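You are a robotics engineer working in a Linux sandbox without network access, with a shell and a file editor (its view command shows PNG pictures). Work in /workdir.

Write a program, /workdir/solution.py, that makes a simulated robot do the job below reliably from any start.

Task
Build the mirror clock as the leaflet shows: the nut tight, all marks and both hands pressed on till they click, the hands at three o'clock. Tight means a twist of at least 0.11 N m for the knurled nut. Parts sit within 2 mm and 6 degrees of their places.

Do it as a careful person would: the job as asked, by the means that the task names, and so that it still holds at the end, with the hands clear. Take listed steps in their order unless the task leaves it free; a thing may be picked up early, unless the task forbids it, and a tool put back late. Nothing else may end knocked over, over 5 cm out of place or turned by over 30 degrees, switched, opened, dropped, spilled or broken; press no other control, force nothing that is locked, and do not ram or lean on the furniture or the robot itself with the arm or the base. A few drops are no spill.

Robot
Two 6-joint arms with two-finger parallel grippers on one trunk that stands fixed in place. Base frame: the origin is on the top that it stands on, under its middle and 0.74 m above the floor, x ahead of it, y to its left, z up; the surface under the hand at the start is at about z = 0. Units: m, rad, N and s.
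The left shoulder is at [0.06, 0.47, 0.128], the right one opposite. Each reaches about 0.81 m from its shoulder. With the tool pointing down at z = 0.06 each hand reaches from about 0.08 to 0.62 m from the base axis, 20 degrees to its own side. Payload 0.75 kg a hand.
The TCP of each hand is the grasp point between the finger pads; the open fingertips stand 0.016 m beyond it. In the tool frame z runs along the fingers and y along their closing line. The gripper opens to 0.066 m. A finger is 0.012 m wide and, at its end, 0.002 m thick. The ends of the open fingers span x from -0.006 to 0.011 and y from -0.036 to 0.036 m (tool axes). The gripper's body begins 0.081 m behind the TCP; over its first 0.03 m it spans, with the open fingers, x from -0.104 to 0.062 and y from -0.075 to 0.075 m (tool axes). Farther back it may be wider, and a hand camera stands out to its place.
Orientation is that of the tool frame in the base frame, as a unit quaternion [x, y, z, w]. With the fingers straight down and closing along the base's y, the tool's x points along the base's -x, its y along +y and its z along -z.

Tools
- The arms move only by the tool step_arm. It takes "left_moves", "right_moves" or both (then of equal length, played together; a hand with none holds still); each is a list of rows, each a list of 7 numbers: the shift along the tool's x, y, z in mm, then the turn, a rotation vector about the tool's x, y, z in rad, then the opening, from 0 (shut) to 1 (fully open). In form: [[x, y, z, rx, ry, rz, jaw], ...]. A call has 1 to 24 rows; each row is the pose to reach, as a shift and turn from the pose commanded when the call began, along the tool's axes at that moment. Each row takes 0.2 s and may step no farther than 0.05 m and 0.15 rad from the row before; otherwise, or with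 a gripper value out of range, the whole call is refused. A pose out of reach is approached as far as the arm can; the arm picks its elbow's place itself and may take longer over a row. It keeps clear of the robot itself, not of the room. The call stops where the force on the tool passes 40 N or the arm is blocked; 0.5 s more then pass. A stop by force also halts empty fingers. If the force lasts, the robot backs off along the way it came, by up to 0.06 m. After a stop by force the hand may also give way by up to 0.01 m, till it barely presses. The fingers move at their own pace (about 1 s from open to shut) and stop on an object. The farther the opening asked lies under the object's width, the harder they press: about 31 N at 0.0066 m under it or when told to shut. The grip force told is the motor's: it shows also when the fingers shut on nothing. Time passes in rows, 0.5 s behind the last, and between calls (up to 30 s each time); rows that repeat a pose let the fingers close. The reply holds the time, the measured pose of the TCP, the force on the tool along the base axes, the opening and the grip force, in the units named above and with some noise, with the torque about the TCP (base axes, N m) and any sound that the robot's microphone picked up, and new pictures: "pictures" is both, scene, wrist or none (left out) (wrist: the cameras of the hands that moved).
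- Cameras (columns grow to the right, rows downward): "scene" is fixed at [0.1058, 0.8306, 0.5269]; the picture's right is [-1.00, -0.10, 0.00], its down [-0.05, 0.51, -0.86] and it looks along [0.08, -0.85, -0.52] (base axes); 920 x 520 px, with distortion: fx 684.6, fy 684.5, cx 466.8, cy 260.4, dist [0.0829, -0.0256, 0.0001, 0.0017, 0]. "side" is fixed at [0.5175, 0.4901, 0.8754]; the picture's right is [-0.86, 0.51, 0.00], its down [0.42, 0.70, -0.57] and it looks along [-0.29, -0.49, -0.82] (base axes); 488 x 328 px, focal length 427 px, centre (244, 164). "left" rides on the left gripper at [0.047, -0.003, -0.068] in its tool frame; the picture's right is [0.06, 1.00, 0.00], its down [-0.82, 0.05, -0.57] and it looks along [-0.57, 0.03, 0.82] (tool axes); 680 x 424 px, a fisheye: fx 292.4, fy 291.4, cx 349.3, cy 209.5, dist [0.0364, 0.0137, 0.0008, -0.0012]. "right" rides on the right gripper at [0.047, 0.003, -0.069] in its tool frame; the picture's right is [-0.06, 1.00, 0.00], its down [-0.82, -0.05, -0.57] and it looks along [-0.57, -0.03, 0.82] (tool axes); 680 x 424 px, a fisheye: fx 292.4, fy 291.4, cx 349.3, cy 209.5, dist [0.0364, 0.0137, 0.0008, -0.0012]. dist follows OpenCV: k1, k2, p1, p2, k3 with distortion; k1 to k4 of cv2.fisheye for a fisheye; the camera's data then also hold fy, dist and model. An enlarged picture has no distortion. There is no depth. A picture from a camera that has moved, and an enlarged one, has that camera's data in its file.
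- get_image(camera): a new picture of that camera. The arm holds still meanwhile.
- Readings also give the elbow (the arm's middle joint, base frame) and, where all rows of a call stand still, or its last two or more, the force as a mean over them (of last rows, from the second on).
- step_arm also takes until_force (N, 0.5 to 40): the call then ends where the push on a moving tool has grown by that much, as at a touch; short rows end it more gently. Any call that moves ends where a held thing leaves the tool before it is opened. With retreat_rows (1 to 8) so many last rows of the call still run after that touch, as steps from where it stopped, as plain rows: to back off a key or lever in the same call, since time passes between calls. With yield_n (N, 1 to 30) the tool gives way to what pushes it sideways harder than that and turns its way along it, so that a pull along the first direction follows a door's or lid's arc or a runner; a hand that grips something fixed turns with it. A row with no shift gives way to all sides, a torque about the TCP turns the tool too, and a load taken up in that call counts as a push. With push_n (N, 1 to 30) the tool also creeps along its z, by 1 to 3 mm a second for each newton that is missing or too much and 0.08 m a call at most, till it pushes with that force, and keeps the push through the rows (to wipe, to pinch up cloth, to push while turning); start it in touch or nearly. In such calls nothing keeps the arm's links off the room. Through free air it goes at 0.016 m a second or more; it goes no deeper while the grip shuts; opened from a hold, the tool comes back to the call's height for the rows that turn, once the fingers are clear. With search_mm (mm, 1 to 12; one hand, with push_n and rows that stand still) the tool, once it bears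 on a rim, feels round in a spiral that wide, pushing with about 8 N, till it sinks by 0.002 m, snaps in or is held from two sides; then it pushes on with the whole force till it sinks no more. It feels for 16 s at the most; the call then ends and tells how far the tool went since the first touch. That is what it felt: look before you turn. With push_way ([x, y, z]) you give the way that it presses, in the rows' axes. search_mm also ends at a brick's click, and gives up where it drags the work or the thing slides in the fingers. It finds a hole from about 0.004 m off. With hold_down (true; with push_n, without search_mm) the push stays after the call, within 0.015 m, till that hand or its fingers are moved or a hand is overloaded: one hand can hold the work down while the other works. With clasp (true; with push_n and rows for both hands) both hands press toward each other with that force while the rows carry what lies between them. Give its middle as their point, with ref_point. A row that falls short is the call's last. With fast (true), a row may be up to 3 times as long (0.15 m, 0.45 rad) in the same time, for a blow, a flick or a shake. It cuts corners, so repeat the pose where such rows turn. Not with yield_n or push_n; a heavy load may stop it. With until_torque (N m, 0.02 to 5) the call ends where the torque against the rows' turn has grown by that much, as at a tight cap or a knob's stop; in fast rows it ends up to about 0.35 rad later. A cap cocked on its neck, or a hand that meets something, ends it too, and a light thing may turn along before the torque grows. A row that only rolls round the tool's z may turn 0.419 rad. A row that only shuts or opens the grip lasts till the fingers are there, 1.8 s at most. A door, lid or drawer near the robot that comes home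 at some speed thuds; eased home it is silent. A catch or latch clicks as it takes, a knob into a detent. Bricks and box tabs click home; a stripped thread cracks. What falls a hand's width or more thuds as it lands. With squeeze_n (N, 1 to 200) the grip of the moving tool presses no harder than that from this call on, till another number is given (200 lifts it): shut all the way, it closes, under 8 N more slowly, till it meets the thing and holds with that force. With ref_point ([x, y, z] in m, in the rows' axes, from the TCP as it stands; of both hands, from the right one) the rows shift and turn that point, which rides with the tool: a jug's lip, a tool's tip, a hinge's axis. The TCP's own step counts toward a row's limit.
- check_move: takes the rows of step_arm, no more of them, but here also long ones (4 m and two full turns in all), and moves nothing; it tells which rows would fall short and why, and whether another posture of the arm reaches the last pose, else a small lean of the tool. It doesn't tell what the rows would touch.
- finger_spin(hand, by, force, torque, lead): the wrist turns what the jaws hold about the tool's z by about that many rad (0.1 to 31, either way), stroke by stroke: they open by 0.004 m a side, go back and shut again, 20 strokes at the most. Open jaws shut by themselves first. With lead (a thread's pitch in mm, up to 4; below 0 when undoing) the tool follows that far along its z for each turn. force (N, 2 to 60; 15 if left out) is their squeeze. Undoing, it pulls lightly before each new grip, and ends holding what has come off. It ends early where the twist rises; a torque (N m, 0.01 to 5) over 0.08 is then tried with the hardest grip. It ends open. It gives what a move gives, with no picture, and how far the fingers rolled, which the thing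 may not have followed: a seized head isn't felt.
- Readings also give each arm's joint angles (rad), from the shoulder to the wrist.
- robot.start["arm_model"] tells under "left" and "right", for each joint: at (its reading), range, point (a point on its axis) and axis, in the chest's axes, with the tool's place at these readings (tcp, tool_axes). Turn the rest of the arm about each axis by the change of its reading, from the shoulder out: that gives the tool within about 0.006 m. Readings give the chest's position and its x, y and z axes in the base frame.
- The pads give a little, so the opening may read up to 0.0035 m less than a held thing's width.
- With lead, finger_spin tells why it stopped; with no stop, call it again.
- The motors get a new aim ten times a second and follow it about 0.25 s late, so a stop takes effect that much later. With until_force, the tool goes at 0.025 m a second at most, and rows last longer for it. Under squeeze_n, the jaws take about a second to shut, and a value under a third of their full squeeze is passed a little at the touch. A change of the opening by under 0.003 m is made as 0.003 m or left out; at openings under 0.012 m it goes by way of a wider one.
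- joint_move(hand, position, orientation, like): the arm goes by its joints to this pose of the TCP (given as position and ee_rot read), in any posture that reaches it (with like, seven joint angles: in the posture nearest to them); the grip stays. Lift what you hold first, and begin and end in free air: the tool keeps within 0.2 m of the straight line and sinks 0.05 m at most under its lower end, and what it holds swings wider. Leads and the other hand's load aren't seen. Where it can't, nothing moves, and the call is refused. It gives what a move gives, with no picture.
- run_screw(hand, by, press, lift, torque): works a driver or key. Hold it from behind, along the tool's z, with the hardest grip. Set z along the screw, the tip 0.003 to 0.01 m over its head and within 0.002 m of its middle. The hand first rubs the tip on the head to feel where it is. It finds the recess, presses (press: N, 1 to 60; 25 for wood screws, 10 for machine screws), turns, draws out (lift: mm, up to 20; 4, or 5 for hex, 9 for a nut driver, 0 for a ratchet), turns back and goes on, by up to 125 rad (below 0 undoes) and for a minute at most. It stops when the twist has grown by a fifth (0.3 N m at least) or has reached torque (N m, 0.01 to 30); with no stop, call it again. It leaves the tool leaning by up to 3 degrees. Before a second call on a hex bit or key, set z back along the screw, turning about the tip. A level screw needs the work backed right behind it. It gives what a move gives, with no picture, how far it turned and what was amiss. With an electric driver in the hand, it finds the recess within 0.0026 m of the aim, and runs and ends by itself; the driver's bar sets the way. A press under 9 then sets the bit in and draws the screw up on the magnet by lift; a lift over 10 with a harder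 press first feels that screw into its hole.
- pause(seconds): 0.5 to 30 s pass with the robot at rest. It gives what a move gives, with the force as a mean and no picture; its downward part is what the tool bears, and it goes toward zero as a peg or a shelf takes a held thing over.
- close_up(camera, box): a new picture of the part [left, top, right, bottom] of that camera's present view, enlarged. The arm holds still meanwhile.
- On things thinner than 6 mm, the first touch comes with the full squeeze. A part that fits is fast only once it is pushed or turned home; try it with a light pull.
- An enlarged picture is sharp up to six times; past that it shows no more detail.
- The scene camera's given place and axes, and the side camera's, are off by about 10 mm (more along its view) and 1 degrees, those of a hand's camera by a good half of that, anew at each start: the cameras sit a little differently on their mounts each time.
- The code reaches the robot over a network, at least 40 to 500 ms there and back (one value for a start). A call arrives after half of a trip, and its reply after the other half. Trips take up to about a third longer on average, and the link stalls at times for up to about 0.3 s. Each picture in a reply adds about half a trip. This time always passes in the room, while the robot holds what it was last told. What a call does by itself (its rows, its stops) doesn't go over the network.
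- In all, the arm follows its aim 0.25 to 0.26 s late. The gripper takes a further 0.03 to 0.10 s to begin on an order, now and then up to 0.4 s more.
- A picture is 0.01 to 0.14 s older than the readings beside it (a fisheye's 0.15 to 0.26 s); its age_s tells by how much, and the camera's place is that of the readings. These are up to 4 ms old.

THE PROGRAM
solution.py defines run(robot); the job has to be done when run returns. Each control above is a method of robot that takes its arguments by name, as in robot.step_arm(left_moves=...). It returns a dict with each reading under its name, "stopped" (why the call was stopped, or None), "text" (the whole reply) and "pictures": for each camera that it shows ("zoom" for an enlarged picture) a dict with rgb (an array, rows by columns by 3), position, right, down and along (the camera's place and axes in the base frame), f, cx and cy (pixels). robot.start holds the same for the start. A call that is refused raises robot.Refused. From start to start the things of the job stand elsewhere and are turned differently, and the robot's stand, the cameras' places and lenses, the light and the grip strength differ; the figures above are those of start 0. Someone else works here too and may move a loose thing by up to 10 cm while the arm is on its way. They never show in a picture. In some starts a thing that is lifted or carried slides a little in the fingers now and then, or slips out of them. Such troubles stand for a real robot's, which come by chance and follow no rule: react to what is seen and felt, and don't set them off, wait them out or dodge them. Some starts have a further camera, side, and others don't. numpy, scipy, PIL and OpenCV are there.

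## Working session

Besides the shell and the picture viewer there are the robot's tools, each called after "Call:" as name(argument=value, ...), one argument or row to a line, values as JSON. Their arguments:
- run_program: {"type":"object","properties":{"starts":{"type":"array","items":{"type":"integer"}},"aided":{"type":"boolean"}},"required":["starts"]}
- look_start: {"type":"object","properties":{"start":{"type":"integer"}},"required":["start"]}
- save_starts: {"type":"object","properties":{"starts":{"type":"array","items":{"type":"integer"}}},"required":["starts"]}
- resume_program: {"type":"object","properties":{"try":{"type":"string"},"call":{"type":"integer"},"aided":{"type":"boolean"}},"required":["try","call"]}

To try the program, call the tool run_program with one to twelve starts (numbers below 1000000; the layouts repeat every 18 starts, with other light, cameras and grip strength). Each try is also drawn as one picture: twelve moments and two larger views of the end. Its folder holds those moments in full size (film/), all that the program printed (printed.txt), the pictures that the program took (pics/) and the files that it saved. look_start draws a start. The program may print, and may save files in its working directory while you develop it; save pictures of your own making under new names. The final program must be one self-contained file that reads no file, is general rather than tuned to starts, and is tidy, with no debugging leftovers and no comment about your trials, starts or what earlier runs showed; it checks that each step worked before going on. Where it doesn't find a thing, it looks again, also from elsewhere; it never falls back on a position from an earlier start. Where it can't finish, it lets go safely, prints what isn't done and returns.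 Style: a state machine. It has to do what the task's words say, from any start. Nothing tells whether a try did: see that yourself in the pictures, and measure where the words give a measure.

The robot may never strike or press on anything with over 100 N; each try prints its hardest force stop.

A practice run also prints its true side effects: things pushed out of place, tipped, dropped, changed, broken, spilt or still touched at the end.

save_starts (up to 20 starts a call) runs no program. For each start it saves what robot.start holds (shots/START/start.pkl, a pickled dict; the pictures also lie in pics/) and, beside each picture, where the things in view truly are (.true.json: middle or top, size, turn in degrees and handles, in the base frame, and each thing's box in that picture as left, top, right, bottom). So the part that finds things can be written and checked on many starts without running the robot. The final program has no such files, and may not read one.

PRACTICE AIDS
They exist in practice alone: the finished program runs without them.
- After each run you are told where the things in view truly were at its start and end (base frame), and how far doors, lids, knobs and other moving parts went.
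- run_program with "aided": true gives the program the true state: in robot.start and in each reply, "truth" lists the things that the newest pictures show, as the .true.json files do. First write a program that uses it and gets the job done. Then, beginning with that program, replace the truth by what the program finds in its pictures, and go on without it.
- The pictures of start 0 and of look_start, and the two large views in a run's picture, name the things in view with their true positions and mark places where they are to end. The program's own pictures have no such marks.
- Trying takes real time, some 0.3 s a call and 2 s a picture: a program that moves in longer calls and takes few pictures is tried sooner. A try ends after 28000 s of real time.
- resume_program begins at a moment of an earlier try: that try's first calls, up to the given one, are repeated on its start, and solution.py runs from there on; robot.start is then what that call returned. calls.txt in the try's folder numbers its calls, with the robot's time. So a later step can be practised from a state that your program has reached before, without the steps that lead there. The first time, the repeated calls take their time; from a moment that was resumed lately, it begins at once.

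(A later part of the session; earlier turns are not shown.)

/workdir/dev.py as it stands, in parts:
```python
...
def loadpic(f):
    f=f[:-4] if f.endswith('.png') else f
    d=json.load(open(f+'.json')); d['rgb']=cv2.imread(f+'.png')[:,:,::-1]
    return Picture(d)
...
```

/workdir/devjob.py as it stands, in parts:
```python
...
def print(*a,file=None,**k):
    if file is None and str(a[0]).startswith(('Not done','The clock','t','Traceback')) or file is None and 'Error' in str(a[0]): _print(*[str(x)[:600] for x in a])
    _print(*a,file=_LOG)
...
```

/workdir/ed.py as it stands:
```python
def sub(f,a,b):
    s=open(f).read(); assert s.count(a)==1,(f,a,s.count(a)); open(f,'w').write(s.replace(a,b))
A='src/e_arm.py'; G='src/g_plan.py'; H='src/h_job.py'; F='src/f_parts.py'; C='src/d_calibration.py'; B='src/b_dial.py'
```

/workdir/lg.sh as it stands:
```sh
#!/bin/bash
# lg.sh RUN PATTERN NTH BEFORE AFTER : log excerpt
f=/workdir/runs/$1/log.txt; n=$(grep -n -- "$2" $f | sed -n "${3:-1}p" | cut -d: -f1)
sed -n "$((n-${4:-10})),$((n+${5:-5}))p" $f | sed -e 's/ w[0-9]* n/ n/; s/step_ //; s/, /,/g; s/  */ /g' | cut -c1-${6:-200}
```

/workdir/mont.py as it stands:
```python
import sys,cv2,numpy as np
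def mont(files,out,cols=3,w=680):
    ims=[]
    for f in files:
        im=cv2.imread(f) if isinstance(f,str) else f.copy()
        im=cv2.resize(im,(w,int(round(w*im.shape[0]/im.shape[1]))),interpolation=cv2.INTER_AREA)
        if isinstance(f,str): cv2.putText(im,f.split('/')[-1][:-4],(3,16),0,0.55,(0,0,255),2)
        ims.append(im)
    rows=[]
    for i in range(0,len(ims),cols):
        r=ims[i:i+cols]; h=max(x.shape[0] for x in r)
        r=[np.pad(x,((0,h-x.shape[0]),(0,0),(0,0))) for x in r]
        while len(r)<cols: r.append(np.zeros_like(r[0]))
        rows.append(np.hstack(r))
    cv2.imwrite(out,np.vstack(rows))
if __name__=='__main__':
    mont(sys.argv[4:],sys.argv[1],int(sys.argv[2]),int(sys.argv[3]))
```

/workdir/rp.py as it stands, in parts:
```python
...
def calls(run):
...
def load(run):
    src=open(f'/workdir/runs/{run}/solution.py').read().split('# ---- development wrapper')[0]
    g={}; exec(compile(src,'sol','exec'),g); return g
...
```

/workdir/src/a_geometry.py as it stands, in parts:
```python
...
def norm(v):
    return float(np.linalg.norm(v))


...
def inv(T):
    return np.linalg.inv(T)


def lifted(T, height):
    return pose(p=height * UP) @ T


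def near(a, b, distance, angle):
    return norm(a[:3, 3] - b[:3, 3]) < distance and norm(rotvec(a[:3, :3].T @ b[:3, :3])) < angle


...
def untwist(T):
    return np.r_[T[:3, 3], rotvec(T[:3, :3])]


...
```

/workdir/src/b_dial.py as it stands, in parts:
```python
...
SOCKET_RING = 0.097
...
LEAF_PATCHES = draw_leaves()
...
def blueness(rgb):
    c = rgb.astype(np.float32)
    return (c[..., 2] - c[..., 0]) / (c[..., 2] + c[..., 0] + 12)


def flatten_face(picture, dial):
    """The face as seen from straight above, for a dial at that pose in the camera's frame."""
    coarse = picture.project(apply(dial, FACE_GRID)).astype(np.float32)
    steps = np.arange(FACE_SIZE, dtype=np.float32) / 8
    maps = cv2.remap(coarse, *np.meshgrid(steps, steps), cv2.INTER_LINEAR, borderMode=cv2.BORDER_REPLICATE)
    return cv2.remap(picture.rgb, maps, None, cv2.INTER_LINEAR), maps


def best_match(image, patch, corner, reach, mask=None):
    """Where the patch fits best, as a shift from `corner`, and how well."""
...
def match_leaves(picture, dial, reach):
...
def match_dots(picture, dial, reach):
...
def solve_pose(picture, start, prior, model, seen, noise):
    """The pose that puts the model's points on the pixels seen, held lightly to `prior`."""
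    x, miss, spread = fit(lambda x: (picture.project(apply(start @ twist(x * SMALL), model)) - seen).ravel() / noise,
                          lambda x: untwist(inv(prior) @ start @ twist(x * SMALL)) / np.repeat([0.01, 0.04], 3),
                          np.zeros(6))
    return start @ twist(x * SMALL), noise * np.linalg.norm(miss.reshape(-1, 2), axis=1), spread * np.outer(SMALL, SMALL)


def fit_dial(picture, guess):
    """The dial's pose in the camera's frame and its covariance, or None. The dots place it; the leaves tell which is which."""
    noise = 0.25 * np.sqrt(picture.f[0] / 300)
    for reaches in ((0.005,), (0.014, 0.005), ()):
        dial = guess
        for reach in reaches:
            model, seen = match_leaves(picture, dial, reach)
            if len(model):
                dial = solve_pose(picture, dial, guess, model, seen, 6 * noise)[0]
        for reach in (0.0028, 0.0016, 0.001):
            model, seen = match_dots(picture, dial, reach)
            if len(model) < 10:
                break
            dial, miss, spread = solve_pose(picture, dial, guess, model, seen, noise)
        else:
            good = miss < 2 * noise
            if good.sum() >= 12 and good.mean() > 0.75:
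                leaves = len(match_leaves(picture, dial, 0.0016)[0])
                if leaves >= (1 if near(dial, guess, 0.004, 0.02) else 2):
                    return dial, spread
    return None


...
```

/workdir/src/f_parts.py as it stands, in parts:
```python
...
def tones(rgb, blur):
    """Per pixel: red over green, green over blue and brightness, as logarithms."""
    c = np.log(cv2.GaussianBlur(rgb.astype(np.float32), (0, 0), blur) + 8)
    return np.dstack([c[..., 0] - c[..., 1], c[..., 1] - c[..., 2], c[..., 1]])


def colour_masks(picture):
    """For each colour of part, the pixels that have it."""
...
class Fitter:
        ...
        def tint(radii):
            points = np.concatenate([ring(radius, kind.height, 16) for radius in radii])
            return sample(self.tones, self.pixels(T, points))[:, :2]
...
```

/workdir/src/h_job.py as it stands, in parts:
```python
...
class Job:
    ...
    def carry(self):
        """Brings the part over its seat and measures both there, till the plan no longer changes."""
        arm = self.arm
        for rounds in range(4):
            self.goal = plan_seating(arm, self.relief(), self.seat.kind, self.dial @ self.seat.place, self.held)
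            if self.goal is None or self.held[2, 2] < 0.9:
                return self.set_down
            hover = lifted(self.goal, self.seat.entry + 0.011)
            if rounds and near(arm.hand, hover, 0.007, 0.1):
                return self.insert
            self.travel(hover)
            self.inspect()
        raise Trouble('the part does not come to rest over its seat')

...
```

```bash
cd /workdir && python3 - <<'E'
from dev import *
x=[x for x in pickle.load(open('my/dials_016_start23.pkl','rb')) if x['file'].endswith('262_right.png')][0]
p=loadpic(x['file']); g=x['guess']
face,_=flatten_face(p,g); blue=np.log(face[...,2].astype(np.float32)+12); tint=cv2.blur(blueness(face),(9,9))
for k,(patch,mask,corner) in enumerate(LEAF_PATCHES):
    sh,sc=best_match(blue,patch,corner,20,mask)
    mid=corner+(np.array(patch.shape[::-1])-1)/2; u,v=np.round(mid+sh).astype(int)
    if sc>0.5: print(f'{k}:{np.round(sh*.4,1)} s{sc:.2f} t{tint[v,u]:.2f}')
for reaches in((0.005,),(0.014,0.005)):
    d=g
    for r in reaches:
        m,s=match_leaves(p,d,r); print(r,len(m))
        if len(m): d=solve_pose(p,d,g,m,s,1.5)[0]; print(np.round(untwist(inv(g)@d)*1000,1))
    for reach in(0.0028,0.0016,0.001):
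        m,s=match_dots(p,d,reach)
        if len(m)<10: print('few',len(m)); break
        d,miss,sp=solve_pose(p,d,g,m,s,0.25); print((len(m),int((miss<.5).sum()),int((np.linalg.norm(m,axis=1)>.1).sum())),np.round(untwist(inv(g)@d)*1000,1))
E
grep -v '^  \[' runs/016_start20/log.txt | grep -A26 -m1 "^!!" | cut -c1-200;  grep -v '^  \[' runs/016_start20/log.txt | grep "^==" | awk '{print $2}' | uniq -c | tail -8;  grep -v '^  \[' runs/016_start20/log.txt | tail -22 | cut -c1-200
```

```text
10:[-4.1 -1.3] s0.97 t0.20
11:[ 2.4 -0.6] s0.53 t-0.13
19:[-5.6 -0.7] s0.76 t0.32
0.005 1
[-3.6 -0.8 -0.8  0.8  0.8 -4.8]
(42, 42, 9) [-4.3 -1.2 -0.7 -4.9  6.   3.9]
(41, 41, 9) [-4.3 -1.2 -0.7 -5.   5.8  3.9]
(41, 41, 9) [-4.3 -1.2 -0.7 -4.9  5.8  3.8]
0.014 2
[-6.1 -3.3  2.1 -6.1 -3.9 20.8]
0.005 2
[-6.2 -3.4  2.1 -6.7 -4.2 23.6]
(25, 16, 7) [-4.3 -1.1 -0.8 -3.8  4.1  4. ]
(41, 41, 9) [-4.3 -1.2 -0.7 -5.   5.9  3.8]
(41, 41, 9) [-4.3 -1.2 -0.7 -4.9  5.8  3.9]
!! insert Trouble('the left arm was stopped (stopped in row 1 (left hand): the held thing left the tool; the commanded pose is now the measured one)')
rosette, insert: the left arm was stopped (stopped in row 1 (left hand): the held thing left the tool; the commanded pose is now the measured one)
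== recover l rosette t614 call527 w2040
glance r1[261,-52] o1[263,-10] things 10
glance o1[263,-10] things 10
== choose l rosette t625 call536 w2061
  grasp l c6.0 [263.3, -10.2, 40.6] t0.0 y-72.0 head-0.09 w0.0523 held [-0.0, -0.0, -3.5] t0.0 y72.0
  grasp r c6.5 [263.3, -10.2, 40.6] t0.0 y108.0 head0.73 w0.0523 held [0.0, 0.0, -3.5] t0.0 y-108.0
== look r rosette t632 call537 w2068 at [263.3, -10.2, 42.1]
glance o1[264,-10] w1[306,181] things 10
glance o1[262,-11] w1[309,178] things 10
glance o1[265,-12] y1[393,-187] y2[325,-267] w1[306,181] things 10
glance r1[54,144] o1[263,-11] things 11
== choose r rosette t652 call551 w2107
  grasp l c6.0 [263.4, -11.3, 40.6] t0.0 y-72.0 head-0.09 w0.0523 held [0.0, 0.0, -3.5] t0.0 y72.0
  grasp r c6.5 [263.4, -11.3, 40.6] t0.0 y108.0 head0.73 w0.0523 held [0.0, 0.0, -3.5] t0.0 y-108.0
== look r rosette t652 call551 w2107 at [263.4, -11.3, 42.1]
glance o1[264,-11] things 11
glance o1[262,-11] w1[309,178] things 11
glance o1[264,-11] y1[393,-187] y2[326,-267] things 11
glance o1[264,-11] things 11
== choose r rosette t670 call565 w2142
  grasp l c6.0 [263.6, -10.9, 40.6] t0.0 y-72.0 head-0.09 w0.0523 held [0.0, 0.0, -3.5] t0.0 y72.0
  grasp r c6.5 [263.6, -10.9, 40.6] t0.0 y108.0 head0.73 w0.0523 held [-0.0, 0.0, -3.5] t0.0 y-108.0
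== look r rosette t670 call565 w2142 at [263.6, -10.9, 42.1]
glance o1[264,-10] things 11
glance o1[262,-11] w1[310,179] things 11
      1 look
      1 choose
      1 look
      1 choose
      1 look
      1 choose
      1 give_up
      1 finish
  grasp l c6.0 [264.0, -10.8, 40.6] t0.0 y-72.0 head-0.09 w0.0523 held [0.0, 0.0, -3.5] t0.0 y72.0
  grasp r c6.5 [264.0, -10.8, 40.6] t0.0 y108.0 head0.73 w0.0523 held [0.0, 0.0, -3.5] t0.0 y-108.0
== look r rosette t1323 call1055 w3608 at [264.0, -10.8, 42.1]
glance o1[264,-10] things 12
glance o1[262,-11] w1[310,179] things 12
glance o1[264,-11] y1[393,-186] y2[325,-266] things 12
glance o1[264,-11] things 12
== choose r rosette t1342 call1069 w3651
  grasp l c6.0 [263.9, -11.0, 40.6] t0.0 y-72.0 head-0.09 w0.0523 held [0.0, 0.0, -3.5] t0.0 y72.0
  grasp r c6.5 [263.9, -11.0, 40.6] t0.0 y108.0 head0.73 w0.0523 held [0.0, -0.0, -3.5] t0.0 y-108.0
== look r rosette t1342 call1069 w3651 at [263.9, -11.0, 42.1]
glance o1[264,-11] things 12
glance o1[262,-11] things 12
glance o1[264,-11] y1[393,-186] y2[325,-267] w1[307,182] things 12
glance o1[263,-11] things 12
== choose r rosette t1360 call1083 w3691
  grasp l c6.0 [263.5, -11.0, 40.6] t0.0 y-72.0 head-0.09 w0.0523 held [0.0, 0.0, -3.5] t0.0 y72.0
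  grasp r c6.5 [263.5, -11.0, 40.6] t0.0 y108.0 head0.73 w0.0523 held [-0.0, 0.0, -3.5] t0.0 y-108.0
== give_up r rosette t1360 call1083 w3691
== finish r rosette t1362 call1084 w3693
Not done: rosette, nut, hour hand, minute hand
t1367 calls 1085 pics 342
```

```bash
cd /workdir && python3 - <<'E'
from ed import *
sub(B,"""                leaves = len(match_leaves(picture, dial, 0.0016)[0])
                if leaves >= (1 if near(dial, guess, 0.004, 0.02) else 2):
""","""                outer = (np.linalg.norm(model[good], axis=1) > SOCKET_RING).sum()
                if len(match_leaves(picture, dial, 0.002)[0]) >= (1 if 4 <= outer <= good.sum() - 4 else 2):
""")
sub(H,"hover = lifted(self.goal, self.seat.entry + 0.011)","hover = lifted(self.goal, self.seat.entry + 0.011 * (1 + self.tries['find_dial'] % 3))")
E
./lg.sh 016_start20 '^!!' 1 34 3 210; ls runs/016_start20/pics | grep png | awk -F_ '$1>=505 && $1<=552' | tr '\n' ' '
```

```text
 grasp l c0.4 [381.6,244.4,13.1] t0.1 y8.6 head0.76 w0.0523 held [0.0,-0.0,-3.5] t0.1 y0.0
 [506 l t593 n8] [368.1 244.5 79.3] F [-3.7,2.5,1.0] w 0.0659 0.1 
 [508 get_image pic103]
 [509 close_up pic104]
measure rosette s0.93 [382.1,244.3,9.4] t0.1 y8.6 guess-off [0.5,-0.1,-0.2,0.8,-0.8,0.5]
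 grasp l c0.4 [382.1,244.3,12.9] t0.1 y8.6 head0.76 w0.0523 held [0.0,0.0,-3.5] t0.1 y0.0
 [510 l t595 n4] [381.6 245.4 45.8] F [1.2,-0.7,3.8] w 0.0659 0.0 
 [511 l t596 n2] [380.6 246. 39.4] F [4.1,-4.6,1.3] w 0.0659 0.1 
 settled off [-0.6,-0.6,0.1,-5.9,-16.4,3.0]
 [512 l t597 n2] [381.4 244.8 28.4] F [-5.9,2.7,1.4] w 0.0659 0.0 
 settled off [0.1,-1.6,0.1,-2.2,-8.4,3.8]
 [513 l t599 n1] [382. 245.6 27.8] F [-8.3,6.1,1.5] w 0.0508 31.6 
 [514 l t600 n3] [381.2 246.6 46.2] F [-0.4,0.2,-5.6] w 0.0508 32.0 
== carry l rosette t600 call514 w2005
seating [264.7,-11.3,39.5] t0.2 y-35.2
 [515 l t604 n15] [263.4 -8.5 105.2] F [-3.5,9.4,-1.4] w 0.0508 32.1 
 [517 get_image pic105]
dial [264.5,-10.0,36.1] t0.1 y0.7
 [518 close_up pic106]
measure rosette s0.86 [264.6,-8.0,86.8] t0.4 y-35.1 guess-off [-0.8,0.6,0.0,5.4,3.5,1.6]
held [-1.3,0.6,-3.0] t0.3 y0.1
seating [265.2,-11.2,39.1] t0.4 y-35.4
== insert l rosette t604 call518 w2019
 [519 l t606 n2] [264.8 -10.4 98.8] F [1.8,-7.6,2.8] w 0.0508 31.9 
 [520 l t607 n2] [264.5 -9.4 94.8] F [3.0,-8.9,1.5] w 0.0508 32.1 
 [521 l t608 n2] [263.2 -10.5 98.2] F [-4.9,12.1,-3.3] w 0.0508 31.8 
 [522 l t609 n2] [264.4 -10.7 95.7] F [3.1,-8.8,2.3] w 0.0508 32.3 
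 settled off [0.1,-0.5,-0.8,-10.1,-7.4,-1.1]
 [523 l t610 n2] [264.6 -10.4 92. ] F [3.4,-6.4,3.2] w 0.0508 31.8 
 [524 l t612 n3] [263.6 -8.1 83.5] F [-4.0,9.1,-0.1] w 0.0508 32.0 
 bear 3 off [-1.0,2.4,28.9,13.7,8.3,5.7]
 [525 l t612 n2] [264.6 -10. 78.5] F [2.5,-6.4,1.6] w 0.0508 31.7 
 [526 l t614 n2] [264. -9.8 70.2] F [1.3,-0.7,3.6] w 0.0508 32.1 
 [527 l t614 n2] [263.5 -9.8 69.2] F [-2.4,3.2,-0.6] w 0.0069 32.2 stopped in row 1 (left hand): the held thing left the tool; the comman 
!! insert Trouble('the left arm was stopped (stopped in row 1 (left hand): the held thing left the tool; the commanded pose is now the measured one)')
rosette,insert: the left arm was stopped (stopped in row 1 (left hand): the held thing left the tool; the commanded pose is now the measured one)
== recover l rosette t614 call527 w2040
 [528 l t615 n1] [263.4 -9.9 69.3] F [-2.0,3.3,-1.1] w 0.0197 0.0 
509_right.png 510_zoom.png 517_left.png 518_zoom.png 523_left.png 524_zoom.png 534_left.png 535_zoom.png 538_left.png 539_zoom.png 551_left.png 552_zoom.png 
```

```bash
cd /workdir && ls runs/016_start20/pics | grep png | sort -n | sed -n '110,122p' | tr '\n' ' '; f=$(ls runs/016_start20/pics/*.png | sort -t/ -k4 -n | sed -n '113,118p'); python3 mont.py my/a.png 3 420 $f
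```

```text
565_zoom.png 581_left.png 584_left.png 588_right.png 589_zoom.png 592_right.png 593_zoom.png 596_right.png 599_right.png 603_right.png 604_zoom.png 607_right.png 608_zoom.png 
```

View /workdir/my/a.png

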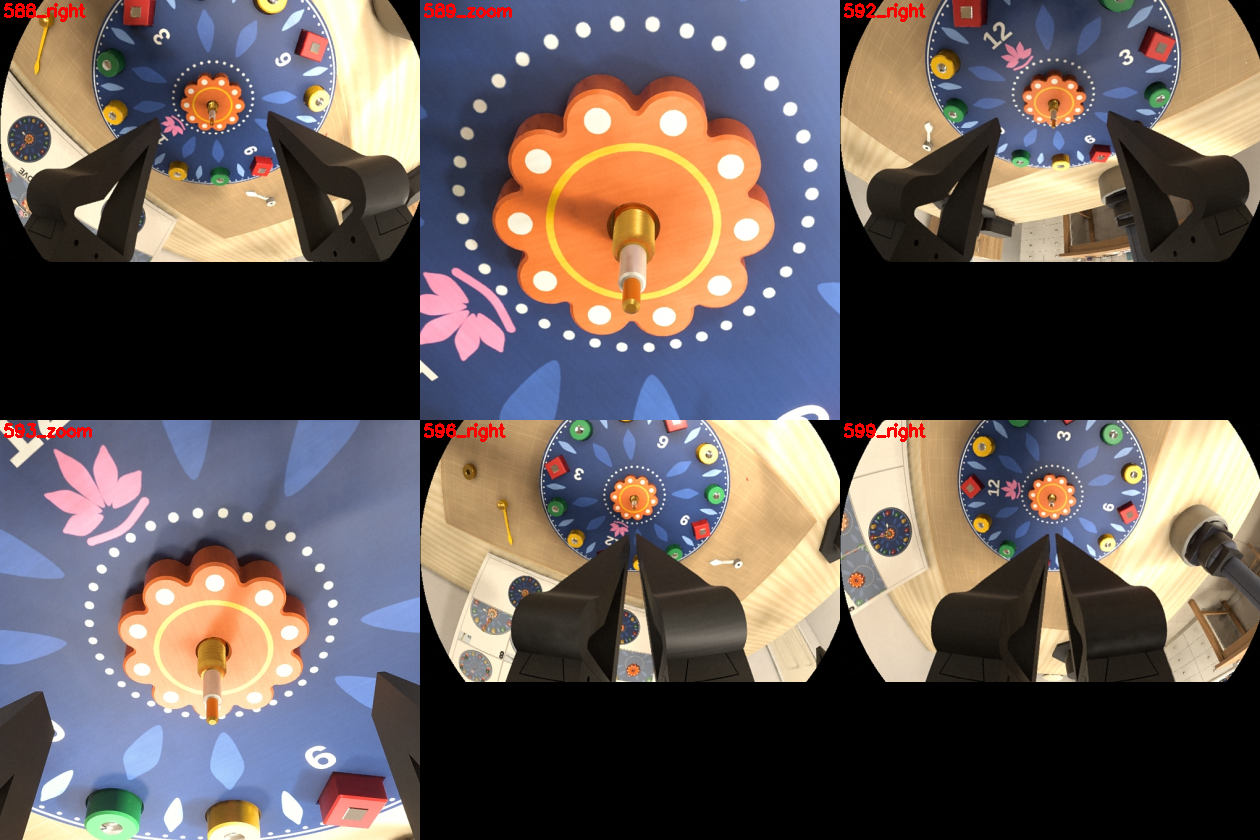

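```bash
cd /workdir && python3 - <<'E'
from dev import *
for n in('588_right','589_zoom','593_zoom','596_right','503_zoom','552_zoom','565_zoom'):
    f=f'runs/016_start20/pics/{n}.png'
    if not os.path.exists(f): continue
    p=loadpic(f); red,yellow,light=np.moveaxis(tones(p.rgb,0.6 if p.fisheye else 1.5),-1,0)
    wood=(red>-0.05)&(red<0.42)&(yellow>0.08)&(yellow<0.62)&(light>4)
    m=colour_masks(p); h,w=red.shape
    print(n,round(wood.mean(),3),[round(float(np.median(x[wood])),2) for x in(red,yellow,light)],{k:round(v.mean(),3) for k,v in m.items()})
    if not p.fisheye:
        for u,v in((.5,.4),(.62,.55),(.4,.5),(.5,.28),(.6,.7)): print('   ',p.rgb[int(v*h),int(u*w)],np.round([red[int(v*h),int(u*w)],yellow[int(v*h),int(u*w)]],2),end='')
        print()
E
```

```text
588_right 0.424 [0.14, 0.26, 5.25] {'red': np.float64(0.018), 'orange': np.float64(0.017), 'green': np.float64(0.008), 'yellow': np.float64(0.017), 'white': np.float64(0.068)}
589_zoom 0.077 [0.34, 0.41, 5.21] {'red': np.float64(0.018), 'orange': np.float64(0.103), 'green': np.float64(0.011), 'yellow': np.float64(0.035), 'white': np.float64(0.081)}
    [255 147  77] [0.53 0.6 ]    [255 147  80] [0.53 0.57]    [176  82  37] [0.7  0.68]    [254 162  94] [0.44 0.5 ]    [251 170  98] [0.32 0.54]
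593_zoom 0.15 [0.16, 0.25, 5.3] {'red': np.float64(0.035), 'orange': np.float64(0.029), 'green': np.float64(0.013), 'yellow': np.float64(0.011), 'white': np.float64(0.072)}
    [254 254 250] [0.01 0.03]    [255 195 142] [0.25 0.31]    [253 192 143] [0.27 0.29]    [59 60 78] [-0.01 -0.23]    [134 141 185] [-0.05 -0.25]
596_right 0.58 [0.13, 0.27, 5.25] {'red': np.float64(0.01), 'orange': np.float64(0.01), 'green': np.float64(0.01), 'yellow': np.float64(0.009), 'white': np.float64(0.042)}
552_zoom 0.765 [0.25, 0.32, 5.16] {'red': np.float64(0.0), 'orange': np.float64(0.18), 'green': np.float64(0.0), 'yellow': np.float64(0.02), 'white': np.float64(0.02)}
    [253 156  94] [0.47 0.47]    [252 136  70] [0.59 0.61]    [252 150  86] [0.5 0.5]    [253 245 240] [0.04 0.03]    [247 124  57] [0.66 0.7 ]
565_zoom 0.203 [0.24, 0.3, 5.16] {'red': np.float64(0.038), 'orange': np.float64(0.148), 'green': np.float64(0.014), 'yellow': np.float64(0.032), 'white': np.float64(0.044)}
    [255 170 108] [0.39 0.43]    [228 104  42] [0.75 0.8 ]    [255 143  76] [0.56 0.59]    [255 255 248] [0.02 0.04]    [213  96  39] [0.75 0.79]
```

```bash
cd /workdir && grep -v '^  \[' runs/016_start29/log.txt | grep -A42 -m1 "^== look . hour" | cut -c1-180; ./lg.sh 016_start29 '^!! look' 1 4 12 330
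```

```text
== look l hour hand t1046 call864 w3565 at [320.2, 90.1, 14.0]
glance w1[321,90] things 6
recognise hour hand s0.88 [335.1, 60.6, 10.1] t0.1 y117.0
== pick l hour hand t1050 call868 w3577
  grasp l c12.0 [335.1, 60.6, 13.6] t0.1 y-63.0 head-0.12 w0.0165 held [0.0, -0.0, -3.5] t0.0 y-180.0
measure hour hand s0.92 [335.1, 60.6, 10.2] t0.7 y116.9 guess-off [0.0, -0.0, 0.1, 6.7, -9.1, -1.7]
  grasp l c12.0 [335.1, 60.6, 13.7] t0.5 y-63.1 head-0.12 w0.0165 held [-0.1, 0.0, -3.5] t0.5 y-180.0
   settled off [0.7, -1.0, 1.2, -22.4, -10.2, -0.3]
   settled off [0.8, -0.9, 1.0, 1.9, -1.6, -0.2]
== carry l hour hand t1061 call878 w3597
seating None
== set_down l hour hand t1061 call878 w3597
spot [270.9, -69.1, 43.6] t11.5 y165.0 part [273.6, -69.8, 38.2] t11.9 y-15.0
dial [303.5, -119.4, 36.0] t0.3 y0.6
measure hour hand s0.81 [276.2, -74.0, 55.5] t15.6 y-13.9 guess-off [0.3, -0.2, 0.3, 9.5, -61.0, 15.2]
held [-2.0, 0.2, -5.6] t4.0 y-179.1
spot [273.7, -70.9, 48.5] t11.5 y-90.0 part [273.9, -70.1, 42.7] t7.5 y90.8
   settled off [-0.2, 2.7, -2.6, 13.8, -2.4, -0.7]
   bear 2.5 off [-0.9, 3.5, -3.8, 12.6, 2.0, 0.6]
   bear 2.5 off [-0.8, 3.2, -5.8, 9.7, 2.0, 0.8]
   bear 2.5 off [-0.7, 3.1, -5.8, 8.4, 0.5, 1.0]
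   bear 0 off [0.1, -0.9, 0.2, -3.0, 0.2, 1.4]
== choose l hour hand t1084 call892 w3673
  grasp l c15.9 [273.2, -66.8, 40.4] t11.5 y-89.1 head-0.36 w0.0165 held [-0.5, -0.0, -3.5] t4.4 y-180.0
  grasp r c6.1 [273.2, -66.5, 40.3] t5.8 y90.9 head0.50 w0.0165 held [-0.1, 0.0, -3.5] t1.3 y0.0
== look r hour hand t1090 call893 w3684 at [272.8, -42.5, 38.9]
glance w1[537,-16] things 7
glance  things 7
glance y1[396,-333] w1[272,-46] things 7
glance w1[271,-43] things 7
== choose r hour hand t1109 call907 w3740
  grasp l c69.9 [248.4, -46.4, 41.4] t22.9 y0.0 head1.22 w0.0165 held [-2.5, 0.0, -3.8] t22.9 y0.0
  grasp r c61.6 [247.6, -46.4, 40.5] t0.0 y180.0 head1.99 w0.0165 held [0.0, 0.0, -3.5] t0.0 y180.0
== look r hour hand t1109 call907 w3740 at [271.6, -46.4, 42.0]
glance w1[535,-18] things 7
glance  things 7
glance y1[395,-333] w1[272,-46] things 7
glance w1[272,-45] things 7
== choose r hour hand t1128 call921 w3787
  grasp l c69.9 [248.8, -45.4, 41.4] t22.9 y0.0 head1.22 w0.0165 held [-2.5, 0.0, -3.8] t22.9 y0.0
  grasp r c61.6 [247.9, -45.4, 40.5] t0.0 y180.0 head1.99 w0.0165 held [0.0, 0.0, -3.5] t0.0 y180.0
== look r hour hand t1128 call921 w3787 at [271.9, -45.4, 42.0]
glance w1[273,-45] things 7
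 [971 get_image pic195]
glance things 10
 [972 close_up pic196]
 [973 r t1200 n24] [492.4 -51.5 146.8] F [-5.0,-3.8,1.0] w 0.0046 0.0 ['right hand out of reach,approached as far as the arm can: row 7 (row 7: the arm is stretched; short by 0.005 m and 0.14 rad)']
!! look Trouble('the right arm was stopped (out of reach)')
hour hand,look: the right arm was stopped (out of reach)
== recover r hour hand t1200 call973 w3964
 [974 r t1201 n1] [492.5 -51.5 146.8] F [-4.5,-3.5,0.0] w 0.0178 0.0 
 [975 r t1202 n2] [492.3 -51.8 146.7] F [-3.8,-3.1,-0.7] w 0.0178 0.1 ['right hand out of reach,approached as far as the arm can: row 1 (row 1: the arm is stretched; short by 0.008 m and 0.0 rad)']
!! recover Trouble('the right arm was stopped (out of reach)')
hour hand,recover: the right arm was stopped (out of reach)
== recover r hour hand t1202 call975 w3968
 [976 r t1203 n1] [492.3 -51.9 146.9] F [-3.8,-3.1,-0.5] w 0.0307 0.1 
 [977 r t1204 n2] [491.4 -52.4 146.5] F [-0.8,-0.3,-2.6] w 0.0307 0.0 ['right hand out of reach,approached as far as the arm can: row 1 (row 1: the arm is stretched; short by 0.007 m and 0.0 rad)']
!! recover Trouble('the right arm was stopped (out of reach)')
hour hand,recover: the right arm was stopped (out of reach)
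== recover r hour hand t1204 call977 w3972
```

```bash
cd /workdir && python3 - <<'E'
import rp
C=rp.calls('016_start29')
for i in(973,975,985): print(C[i][0],C[i][2]['right_joint angles'])
fs=[d['file'] for c in C[893:903] for d in c[2]['pictures'].values()]
from mont import mont
mont(fs[:4],'my/a.png',2,560)
E
./lg.sh 016_start32 '^!!' 1 5 1 330; grep -v '^  \[' runs/016_start29/log.txt | grep -B14 -m1 "^!! pick" | cut -c1-180
```

```text
step_arm [0.738, 0.991, 0.0, 0.239, 0.096, 1.733, -0.599]
step_arm [0.738, 0.984, 0.0, 0.253, 0.094, 1.728, -0.6]
step_arm [0.737, 0.991, 0.0, 0.202, 0.096, 1.778, -0.599]
 [737 r t927 n2] [ 456.5 -165.2 42.3] F [1.4,-0.2,-4.9] w 0.0154 32.9 
== carry r minute hand t927 call737 w3104
seating [314.4,39.5,72.0] t12.0 y-179.2
 [738 r t932 n24] [415.4 -73.8 103.9] F [-12.0,-12.6,-1.5] w 0.0152 33.0 
 [739 r t934 n24] [393.4 -46.7 102.9] F [-5.5,-7.3,-0.2] w 0.0152 32.7 ['right hand out of reach,approached as far as the arm can: row 6 (row 6: the arm is stretched; short by 0.006 m and 0.052 rad)']
!! carry Trouble('the right arm was stopped (out of reach)')
minute hand,carry: the right arm was stopped (out of reach)
glance y1[391,-336] things 12
glance g1[228,-459] y1[174,-467] y1[395,-334] things 12
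glance y2[331,-453] y1[396,-336] things 11
glance g1[206,-271] y1[392,-337] things 11
== choose r yellow mark at 5 t340 call274 w1212
  no grasp
  grasp r c25.9 [171.7, -467.3, 14.7] t34.4 y0.0 head-0.03 w0.022 held [6.8, 0.0, -5.9] t34.4 y0.0
== look r yellow mark at 5 t340 call275 w1214 at [174.0, -467.3, 14.0]
glance g1[229,-468] g1[209,-264] y2[330,-454] y2[174,-466] things 11
recognise yellow mark s0.87 [174.1, -458.0, 13.1] t90.3 y-83.0
glance g1[229,-469] y2[175,-468] things 11
recognise yellow mark s0.85 [172.5, -458.9, 11.5] t90.1 y-82.2
== pick r yellow mark at 5 t361 call288 w1280
  no grasp
!! pick Trouble('the part is out of reach')
```

View /workdir/my/a.png

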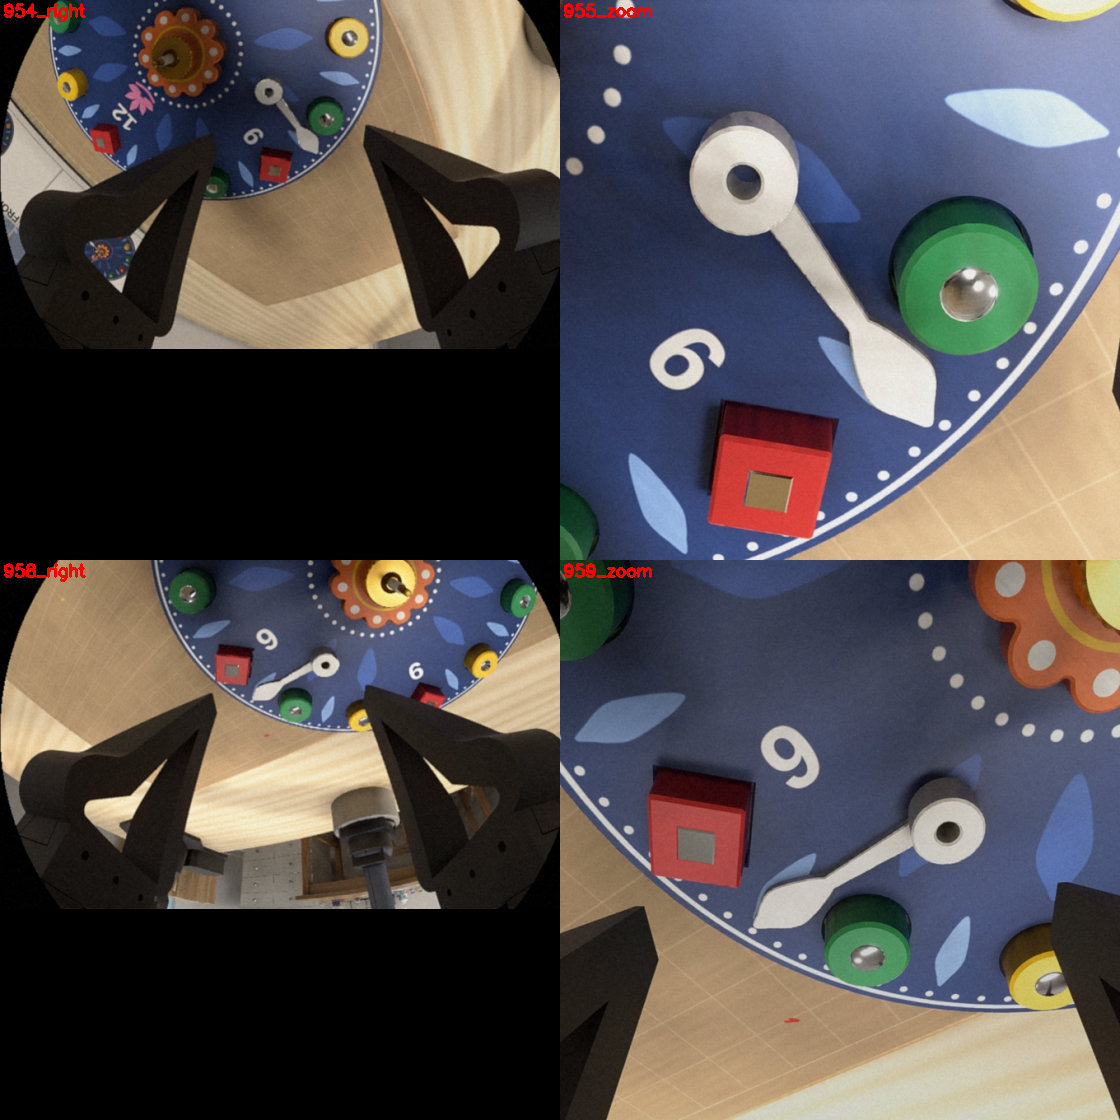

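```bash
cd /workdir && grep -v '^  \[' runs/016_start29/log.txt | grep -A48 -m1 "^!! pick" | grep -v "^glance\|settled\|bear" | cut -c1-150; for r in 24 26; do grep -v '^  \[' runs/016_start$r/log.txt | grep -A40 -m1 "^== carry . minute" | cut -c1-150; done
```

```text
!! pick Trouble('the part is out of reach')
yellow mark at 5, pick: the part is out of reach
== recover r yellow mark at 5 t361 call323 w1373
== choose r yellow mark at 5 t387 call335 w1425
  no grasp
  grasp r c57.3 [171.3, -467.1, 8.2] t34.4 y7.5 head0.10 w0.016 held [-0.0, 8.0, 4.0] t90.0 y-55.3
== look r yellow mark at 5 t387 call336 w1426 at [173.5, -466.8, 11.5]
recognise yellow mark s0.88 [176.0, -473.8, 13.1] t89.5 y93.8
recognise yellow mark s0.69 [173.3, -459.3, 11.5] t89.6 y-80.2
recognise yellow mark s0.83 [174.4, -460.1, 10.9] t90.6 y-81.5
== pick r yellow mark at 5 t407 call365 w1525
  grasp r c55.6 [173.1, -468.3, 7.5] t34.4 y7.1 head0.11 w0.016 held [-0.0, 8.0, 4.0] t90.0 y-54.1
measure yellow mark s0.96 [173.9, -457.9, 12.4] t90.5 y-82.1 guess-off [-1.5, -0.2, -2.3, 3.2, -2.8, -5.4]
  grasp r c55.9 [172.6, -466.0, 9.0] t34.4 y6.9 head0.08 w0.016 held [0.0, 8.0, 4.0] t90.0 y-54.4
== carry r yellow mark at 5 t431 call381 w1596
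seating None
== set_down r yellow mark at 5 t431 call381 w1596
spot [355.5, -140.6, 46.2] t0.0 y45.0 part [349.1, -135.7, 47.6] t90.0 y-9.4
dial [305.0, -111.9, 36.6] t0.1 y-0.8
measure yellow mark s0.80 [347.3, -135.8, 57.2] t91.0 y-4.4 guess-off [-0.3, -0.4, -0.0, 15.0, 5.1, 89.6]
held [-1.6, 8.0, 1.4] t90.8 y-49.8
spot [356.0, -140.5, 46.3] t0.0 y45.0 part [349.2, -135.9, 47.7] t90.8 y-4.8
== choose r yellow mark at 5 t445 call392 w1648
  grasp l c52.2 [357.5, -147.8, 45.6] t35.4 y-42.6 head0.38 w0.022 held [-9.8, 0.0, 10.5] t125.1 y50.0
  grasp r c23.8 [354.9, -144.4, 45.3] t34.4 y-45.3 head-1.63 w0.022 held [-10.0, 0.0, -2.7] t56.3 y40.0
== look r yellow mark at 5 t445 call392 w1648 at [353.6, -143.2, 48.6]
recognise yellow mark s0.84 [360.4, -147.1, 47.9] t87.4 y153.7
recognise yellow mark s0.82 [349.2, -137.0, 48.0] t90.5 y-46.7
== pick r yellow mark at 5 t452 call400 w1672
  grasp r c23.9 [356.0, -144.0, 44.6] t34.4 y-45.7 head-1.63 w0.022 held [-10.0, -0.0, -2.7] t56.2 y-0.0
measure yellow mark s0.95 [350.6, -136.7, 48.6] t89.9 y-46.6 guess-off [-0.6, 1.2, 0.8, 2.9, -10.7, 3.4]
  grasp r c23.7 [357.4, -143.7, 45.3] t34.4 y-45.8 head-1.63 w0.022 held [-9.9, 0.0, -2.8] t55.5 y-0.0
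== carry r yellow mark at 5 t470 call412 w1713
seating None
== carry r minute hand t948 call807 w3221
seating [306.7, -55.7, 73.0] t17.9 y-179.8
dial [311.0, -56.7, 36.3] t0.4 y0.3
measure minute hand s0.82 [308.7, -55.9, 85.1] t1.9 y0.4 guess-off [-2.1, 0.1, -2.6, 16.5, 31.0, 15.7]
held [-4.0, -0.1, -6.8] t16.1 y-179.0
seating [308.9, -56.4, 75.4] t15.9 y179.2
== insert r minute hand t956 call812 w3255
   settled off [0.9, 0.3, -0.3, 5.1, -2.1, 0.1]
   bear 3 off [0.3, -0.8, 5.0, 4.8, -0.3, -2.6]
   bear 1 off [0.3, -0.8, 5.0, 0.8, 1.8, -1.9]
   bear 3 off [0.4, -0.7, 4.8, 7.3, -2.4, 1.0]
   bear 1 off [0.5, -0.7, 4.9, 1.2, 1.7, -0.0]
   bear 3 off [0.7, -0.8, 4.7, 3.4, -0.4, 1.7]
   bear 1 off [0.7, -0.8, 4.8, 1.0, -2.2, -0.0]
   bear 3 off [0.5, -1.2, 4.6, 3.3, -2.4, 1.5]
   bear 1 off [0.5, -1.0, 4.6, 5.0, -2.4, -0.8]
   bear 3 off [0.7, -1.2, 4.5, 0.6, 1.7, -3.9]
   bear 1 off [0.8, -1.2, 4.5, 0.5, -0.2, -3.9]
   bear 3 off [-0.5, -0.8, -0.9, -0.6, 5.6, 1.6]
dial [311.4, -56.7, 36.3] t0.4 y0.2
measure minute hand s0.86 [310.6, -56.6, 68.1] t6.2 y1.0 guess-off [-0.2, -0.2, 1.3, 20.5, 106.9, 11.8]
held [-3.4, 0.1, -5.6] t10.1 y-178.1
   bear 2 off [-1.0, -0.9, -0.7, 1.1, 9.5, 3.3]
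   bear 6 off [-1.0, -1.0, -0.9, 0.8, -0.3, 3.2]
   bear 9 off [-1.0, -1.0, -1.0, 2.7, -2.4, 3.0]
   bear 12 off [-0.9, -1.0, -1.0, 0.6, 1.7, 1.3]
   bear 0 off [-0.2, 0.2, 0.2, -2.0, 0.1, 0.2]
== check r minute hand t995 call840 w3477
dial [310.2, -56.3, 36.0] t0.0 y0.1
measure minute hand s0.72 [309.8, -56.1, 69.2] t2.5 y7.5 guess-off [-0.4, 0.2, 1.7, 7.2, 42.7, 128.3]
seated [-0.4, 0.2, 1.7] t2.5 y7.4
== pick r minute hand t1000 call844 w3491
  grasp r c6.9 [310.1, -56.1, 72.7] t0.6 y7.5 head-0.90 w0.0165 held [-0.3, -0.0, -3.5] t2.4 y0.0
measure minute hand s0.87 [309.6, -55.7, 69.4] t4.1 y8.3 guess-off [-0.1, 0.4, 0.3, 0.5, 28.7, 14.6]
  grasp r c6.9 [310.1, -55.7, 72.9] t0.7 y8.3 head-0.88 w0.0165 held [-0.5, 0.0, -3.5] t4.0 y-0.0
   settled off [-0.8, 0.3, -0.6, 8.3, -14.0, -7.7]
   settled off [0.3, 0.0, -0.8, -6.0, -7.6, 9.8]
== carry r minute hand t1013 call854 w3514
seating [311.9, -56.3, 70.9] t4.1 y0.1
dial [310.5, -56.0, 35.9] t0.3 y0.1
measure minute hand s0.88 [312.6, -56.0, 78.5] t4.4 y0.3 guess-off [0.8, 0.1, -1.0, 10.0, -82.3, 3.4]
== carry r minute hand t940 call718 w3325
seating [298.2, 38.2, 69.4] t11.6 y-0.4
dial [298.3, 37.0, 36.9] t0.4 y-0.3
measure minute hand s0.85 [301.0, 36.2, 85.5] t1.0 y-1.9 guess-off [1.3, -0.1, -2.0, 6.9, -20.9, -27.2]
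held [0.6, -0.1, -4.0] t10.3 y-1.6
seating [296.9, 36.9, 72.2] t10.5 y1.3
== insert r minute hand t945 call722 w3350
   settled off [-0.8, -1.9, -0.2, -12.8, 5.2, 3.0]
   bear 3 off [-0.5, 0.3, -0.3, -2.8, 9.4, 3.1]
dial [298.0, 36.6, 36.8] t0.4 y-0.3
measure minute hand s0.84 [298.0, 36.3, 68.1] t1.0 y-0.1 guess-off [0.2, -0.1, -0.0, -16.7, -15.3, 0.7]
held [0.8, -0.1, -4.0] t9.5 y-1.5
   bear 2 off [-0.1, 0.8, -0.6, -3.8, -2.6, 2.3]
   bear 6 off [-0.2, 0.7, -0.8, 0.2, 1.6, 0.9]
   bear 9 off [-0.2, 0.7, -0.8, 4.3, 3.7, -0.6]
   bear 12 off [-0.3, 0.6, -1.0, 2.3, 7.6, -0.7]
   bear 0 off [-0.1, -0.2, 0.5, 0.1, 2.1, -2.1]
== check r minute hand t964 call739 w3441
dial [297.9, 36.7, 36.6] t0.2 y-0.3
measure minute hand s0.77 [297.7, 36.8, 69.4] t2.0 y-2.5 guess-off [-0.3, 0.2, 1.4, 1.2, 33.7, -37.8]
seated [-0.3, 0.2, 1.4] t1.9 y-2.2
== press r minute hand t967 call743 w3451
   settled off [-0.3, -0.8, 0.3, 1.5, 20.6, 1.1]
   bear 4 off [0.4, 0.6, 0.3, 5.9, 8.4, 0.1]
   bear 9 off [0.2, 0.4, -0.1, 6.1, 8.4, -1.7]
   bear 14 off [-0.4, 0.4, -0.7, 5.9, 10.4, 0.3]
   bear 18 off [-0.5, 0.3, -1.3, 4.4, 10.3, -5.8]
   bear 0 off [0.2, 0.2, -0.4, 4.5, 8.3, -6.0]
== check r minute hand t986 call756 w3502
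dial [298.1, 36.6, 36.7] t0.2 y-0.3
measure minute hand s0.91 [297.9, 36.7, 67.7] t0.3 y2.1 guess-off [-0.2, 0.1, -0.5, -6.6, -4.6, 42.1]
seated [-0.2, 0.1, -0.5] t0.5 y2.4
== choose r minute hand t988 call760 w3510
== finish r minute hand t988 call760 w3510
The clock is built.
t995 calls 761 pics 152
```

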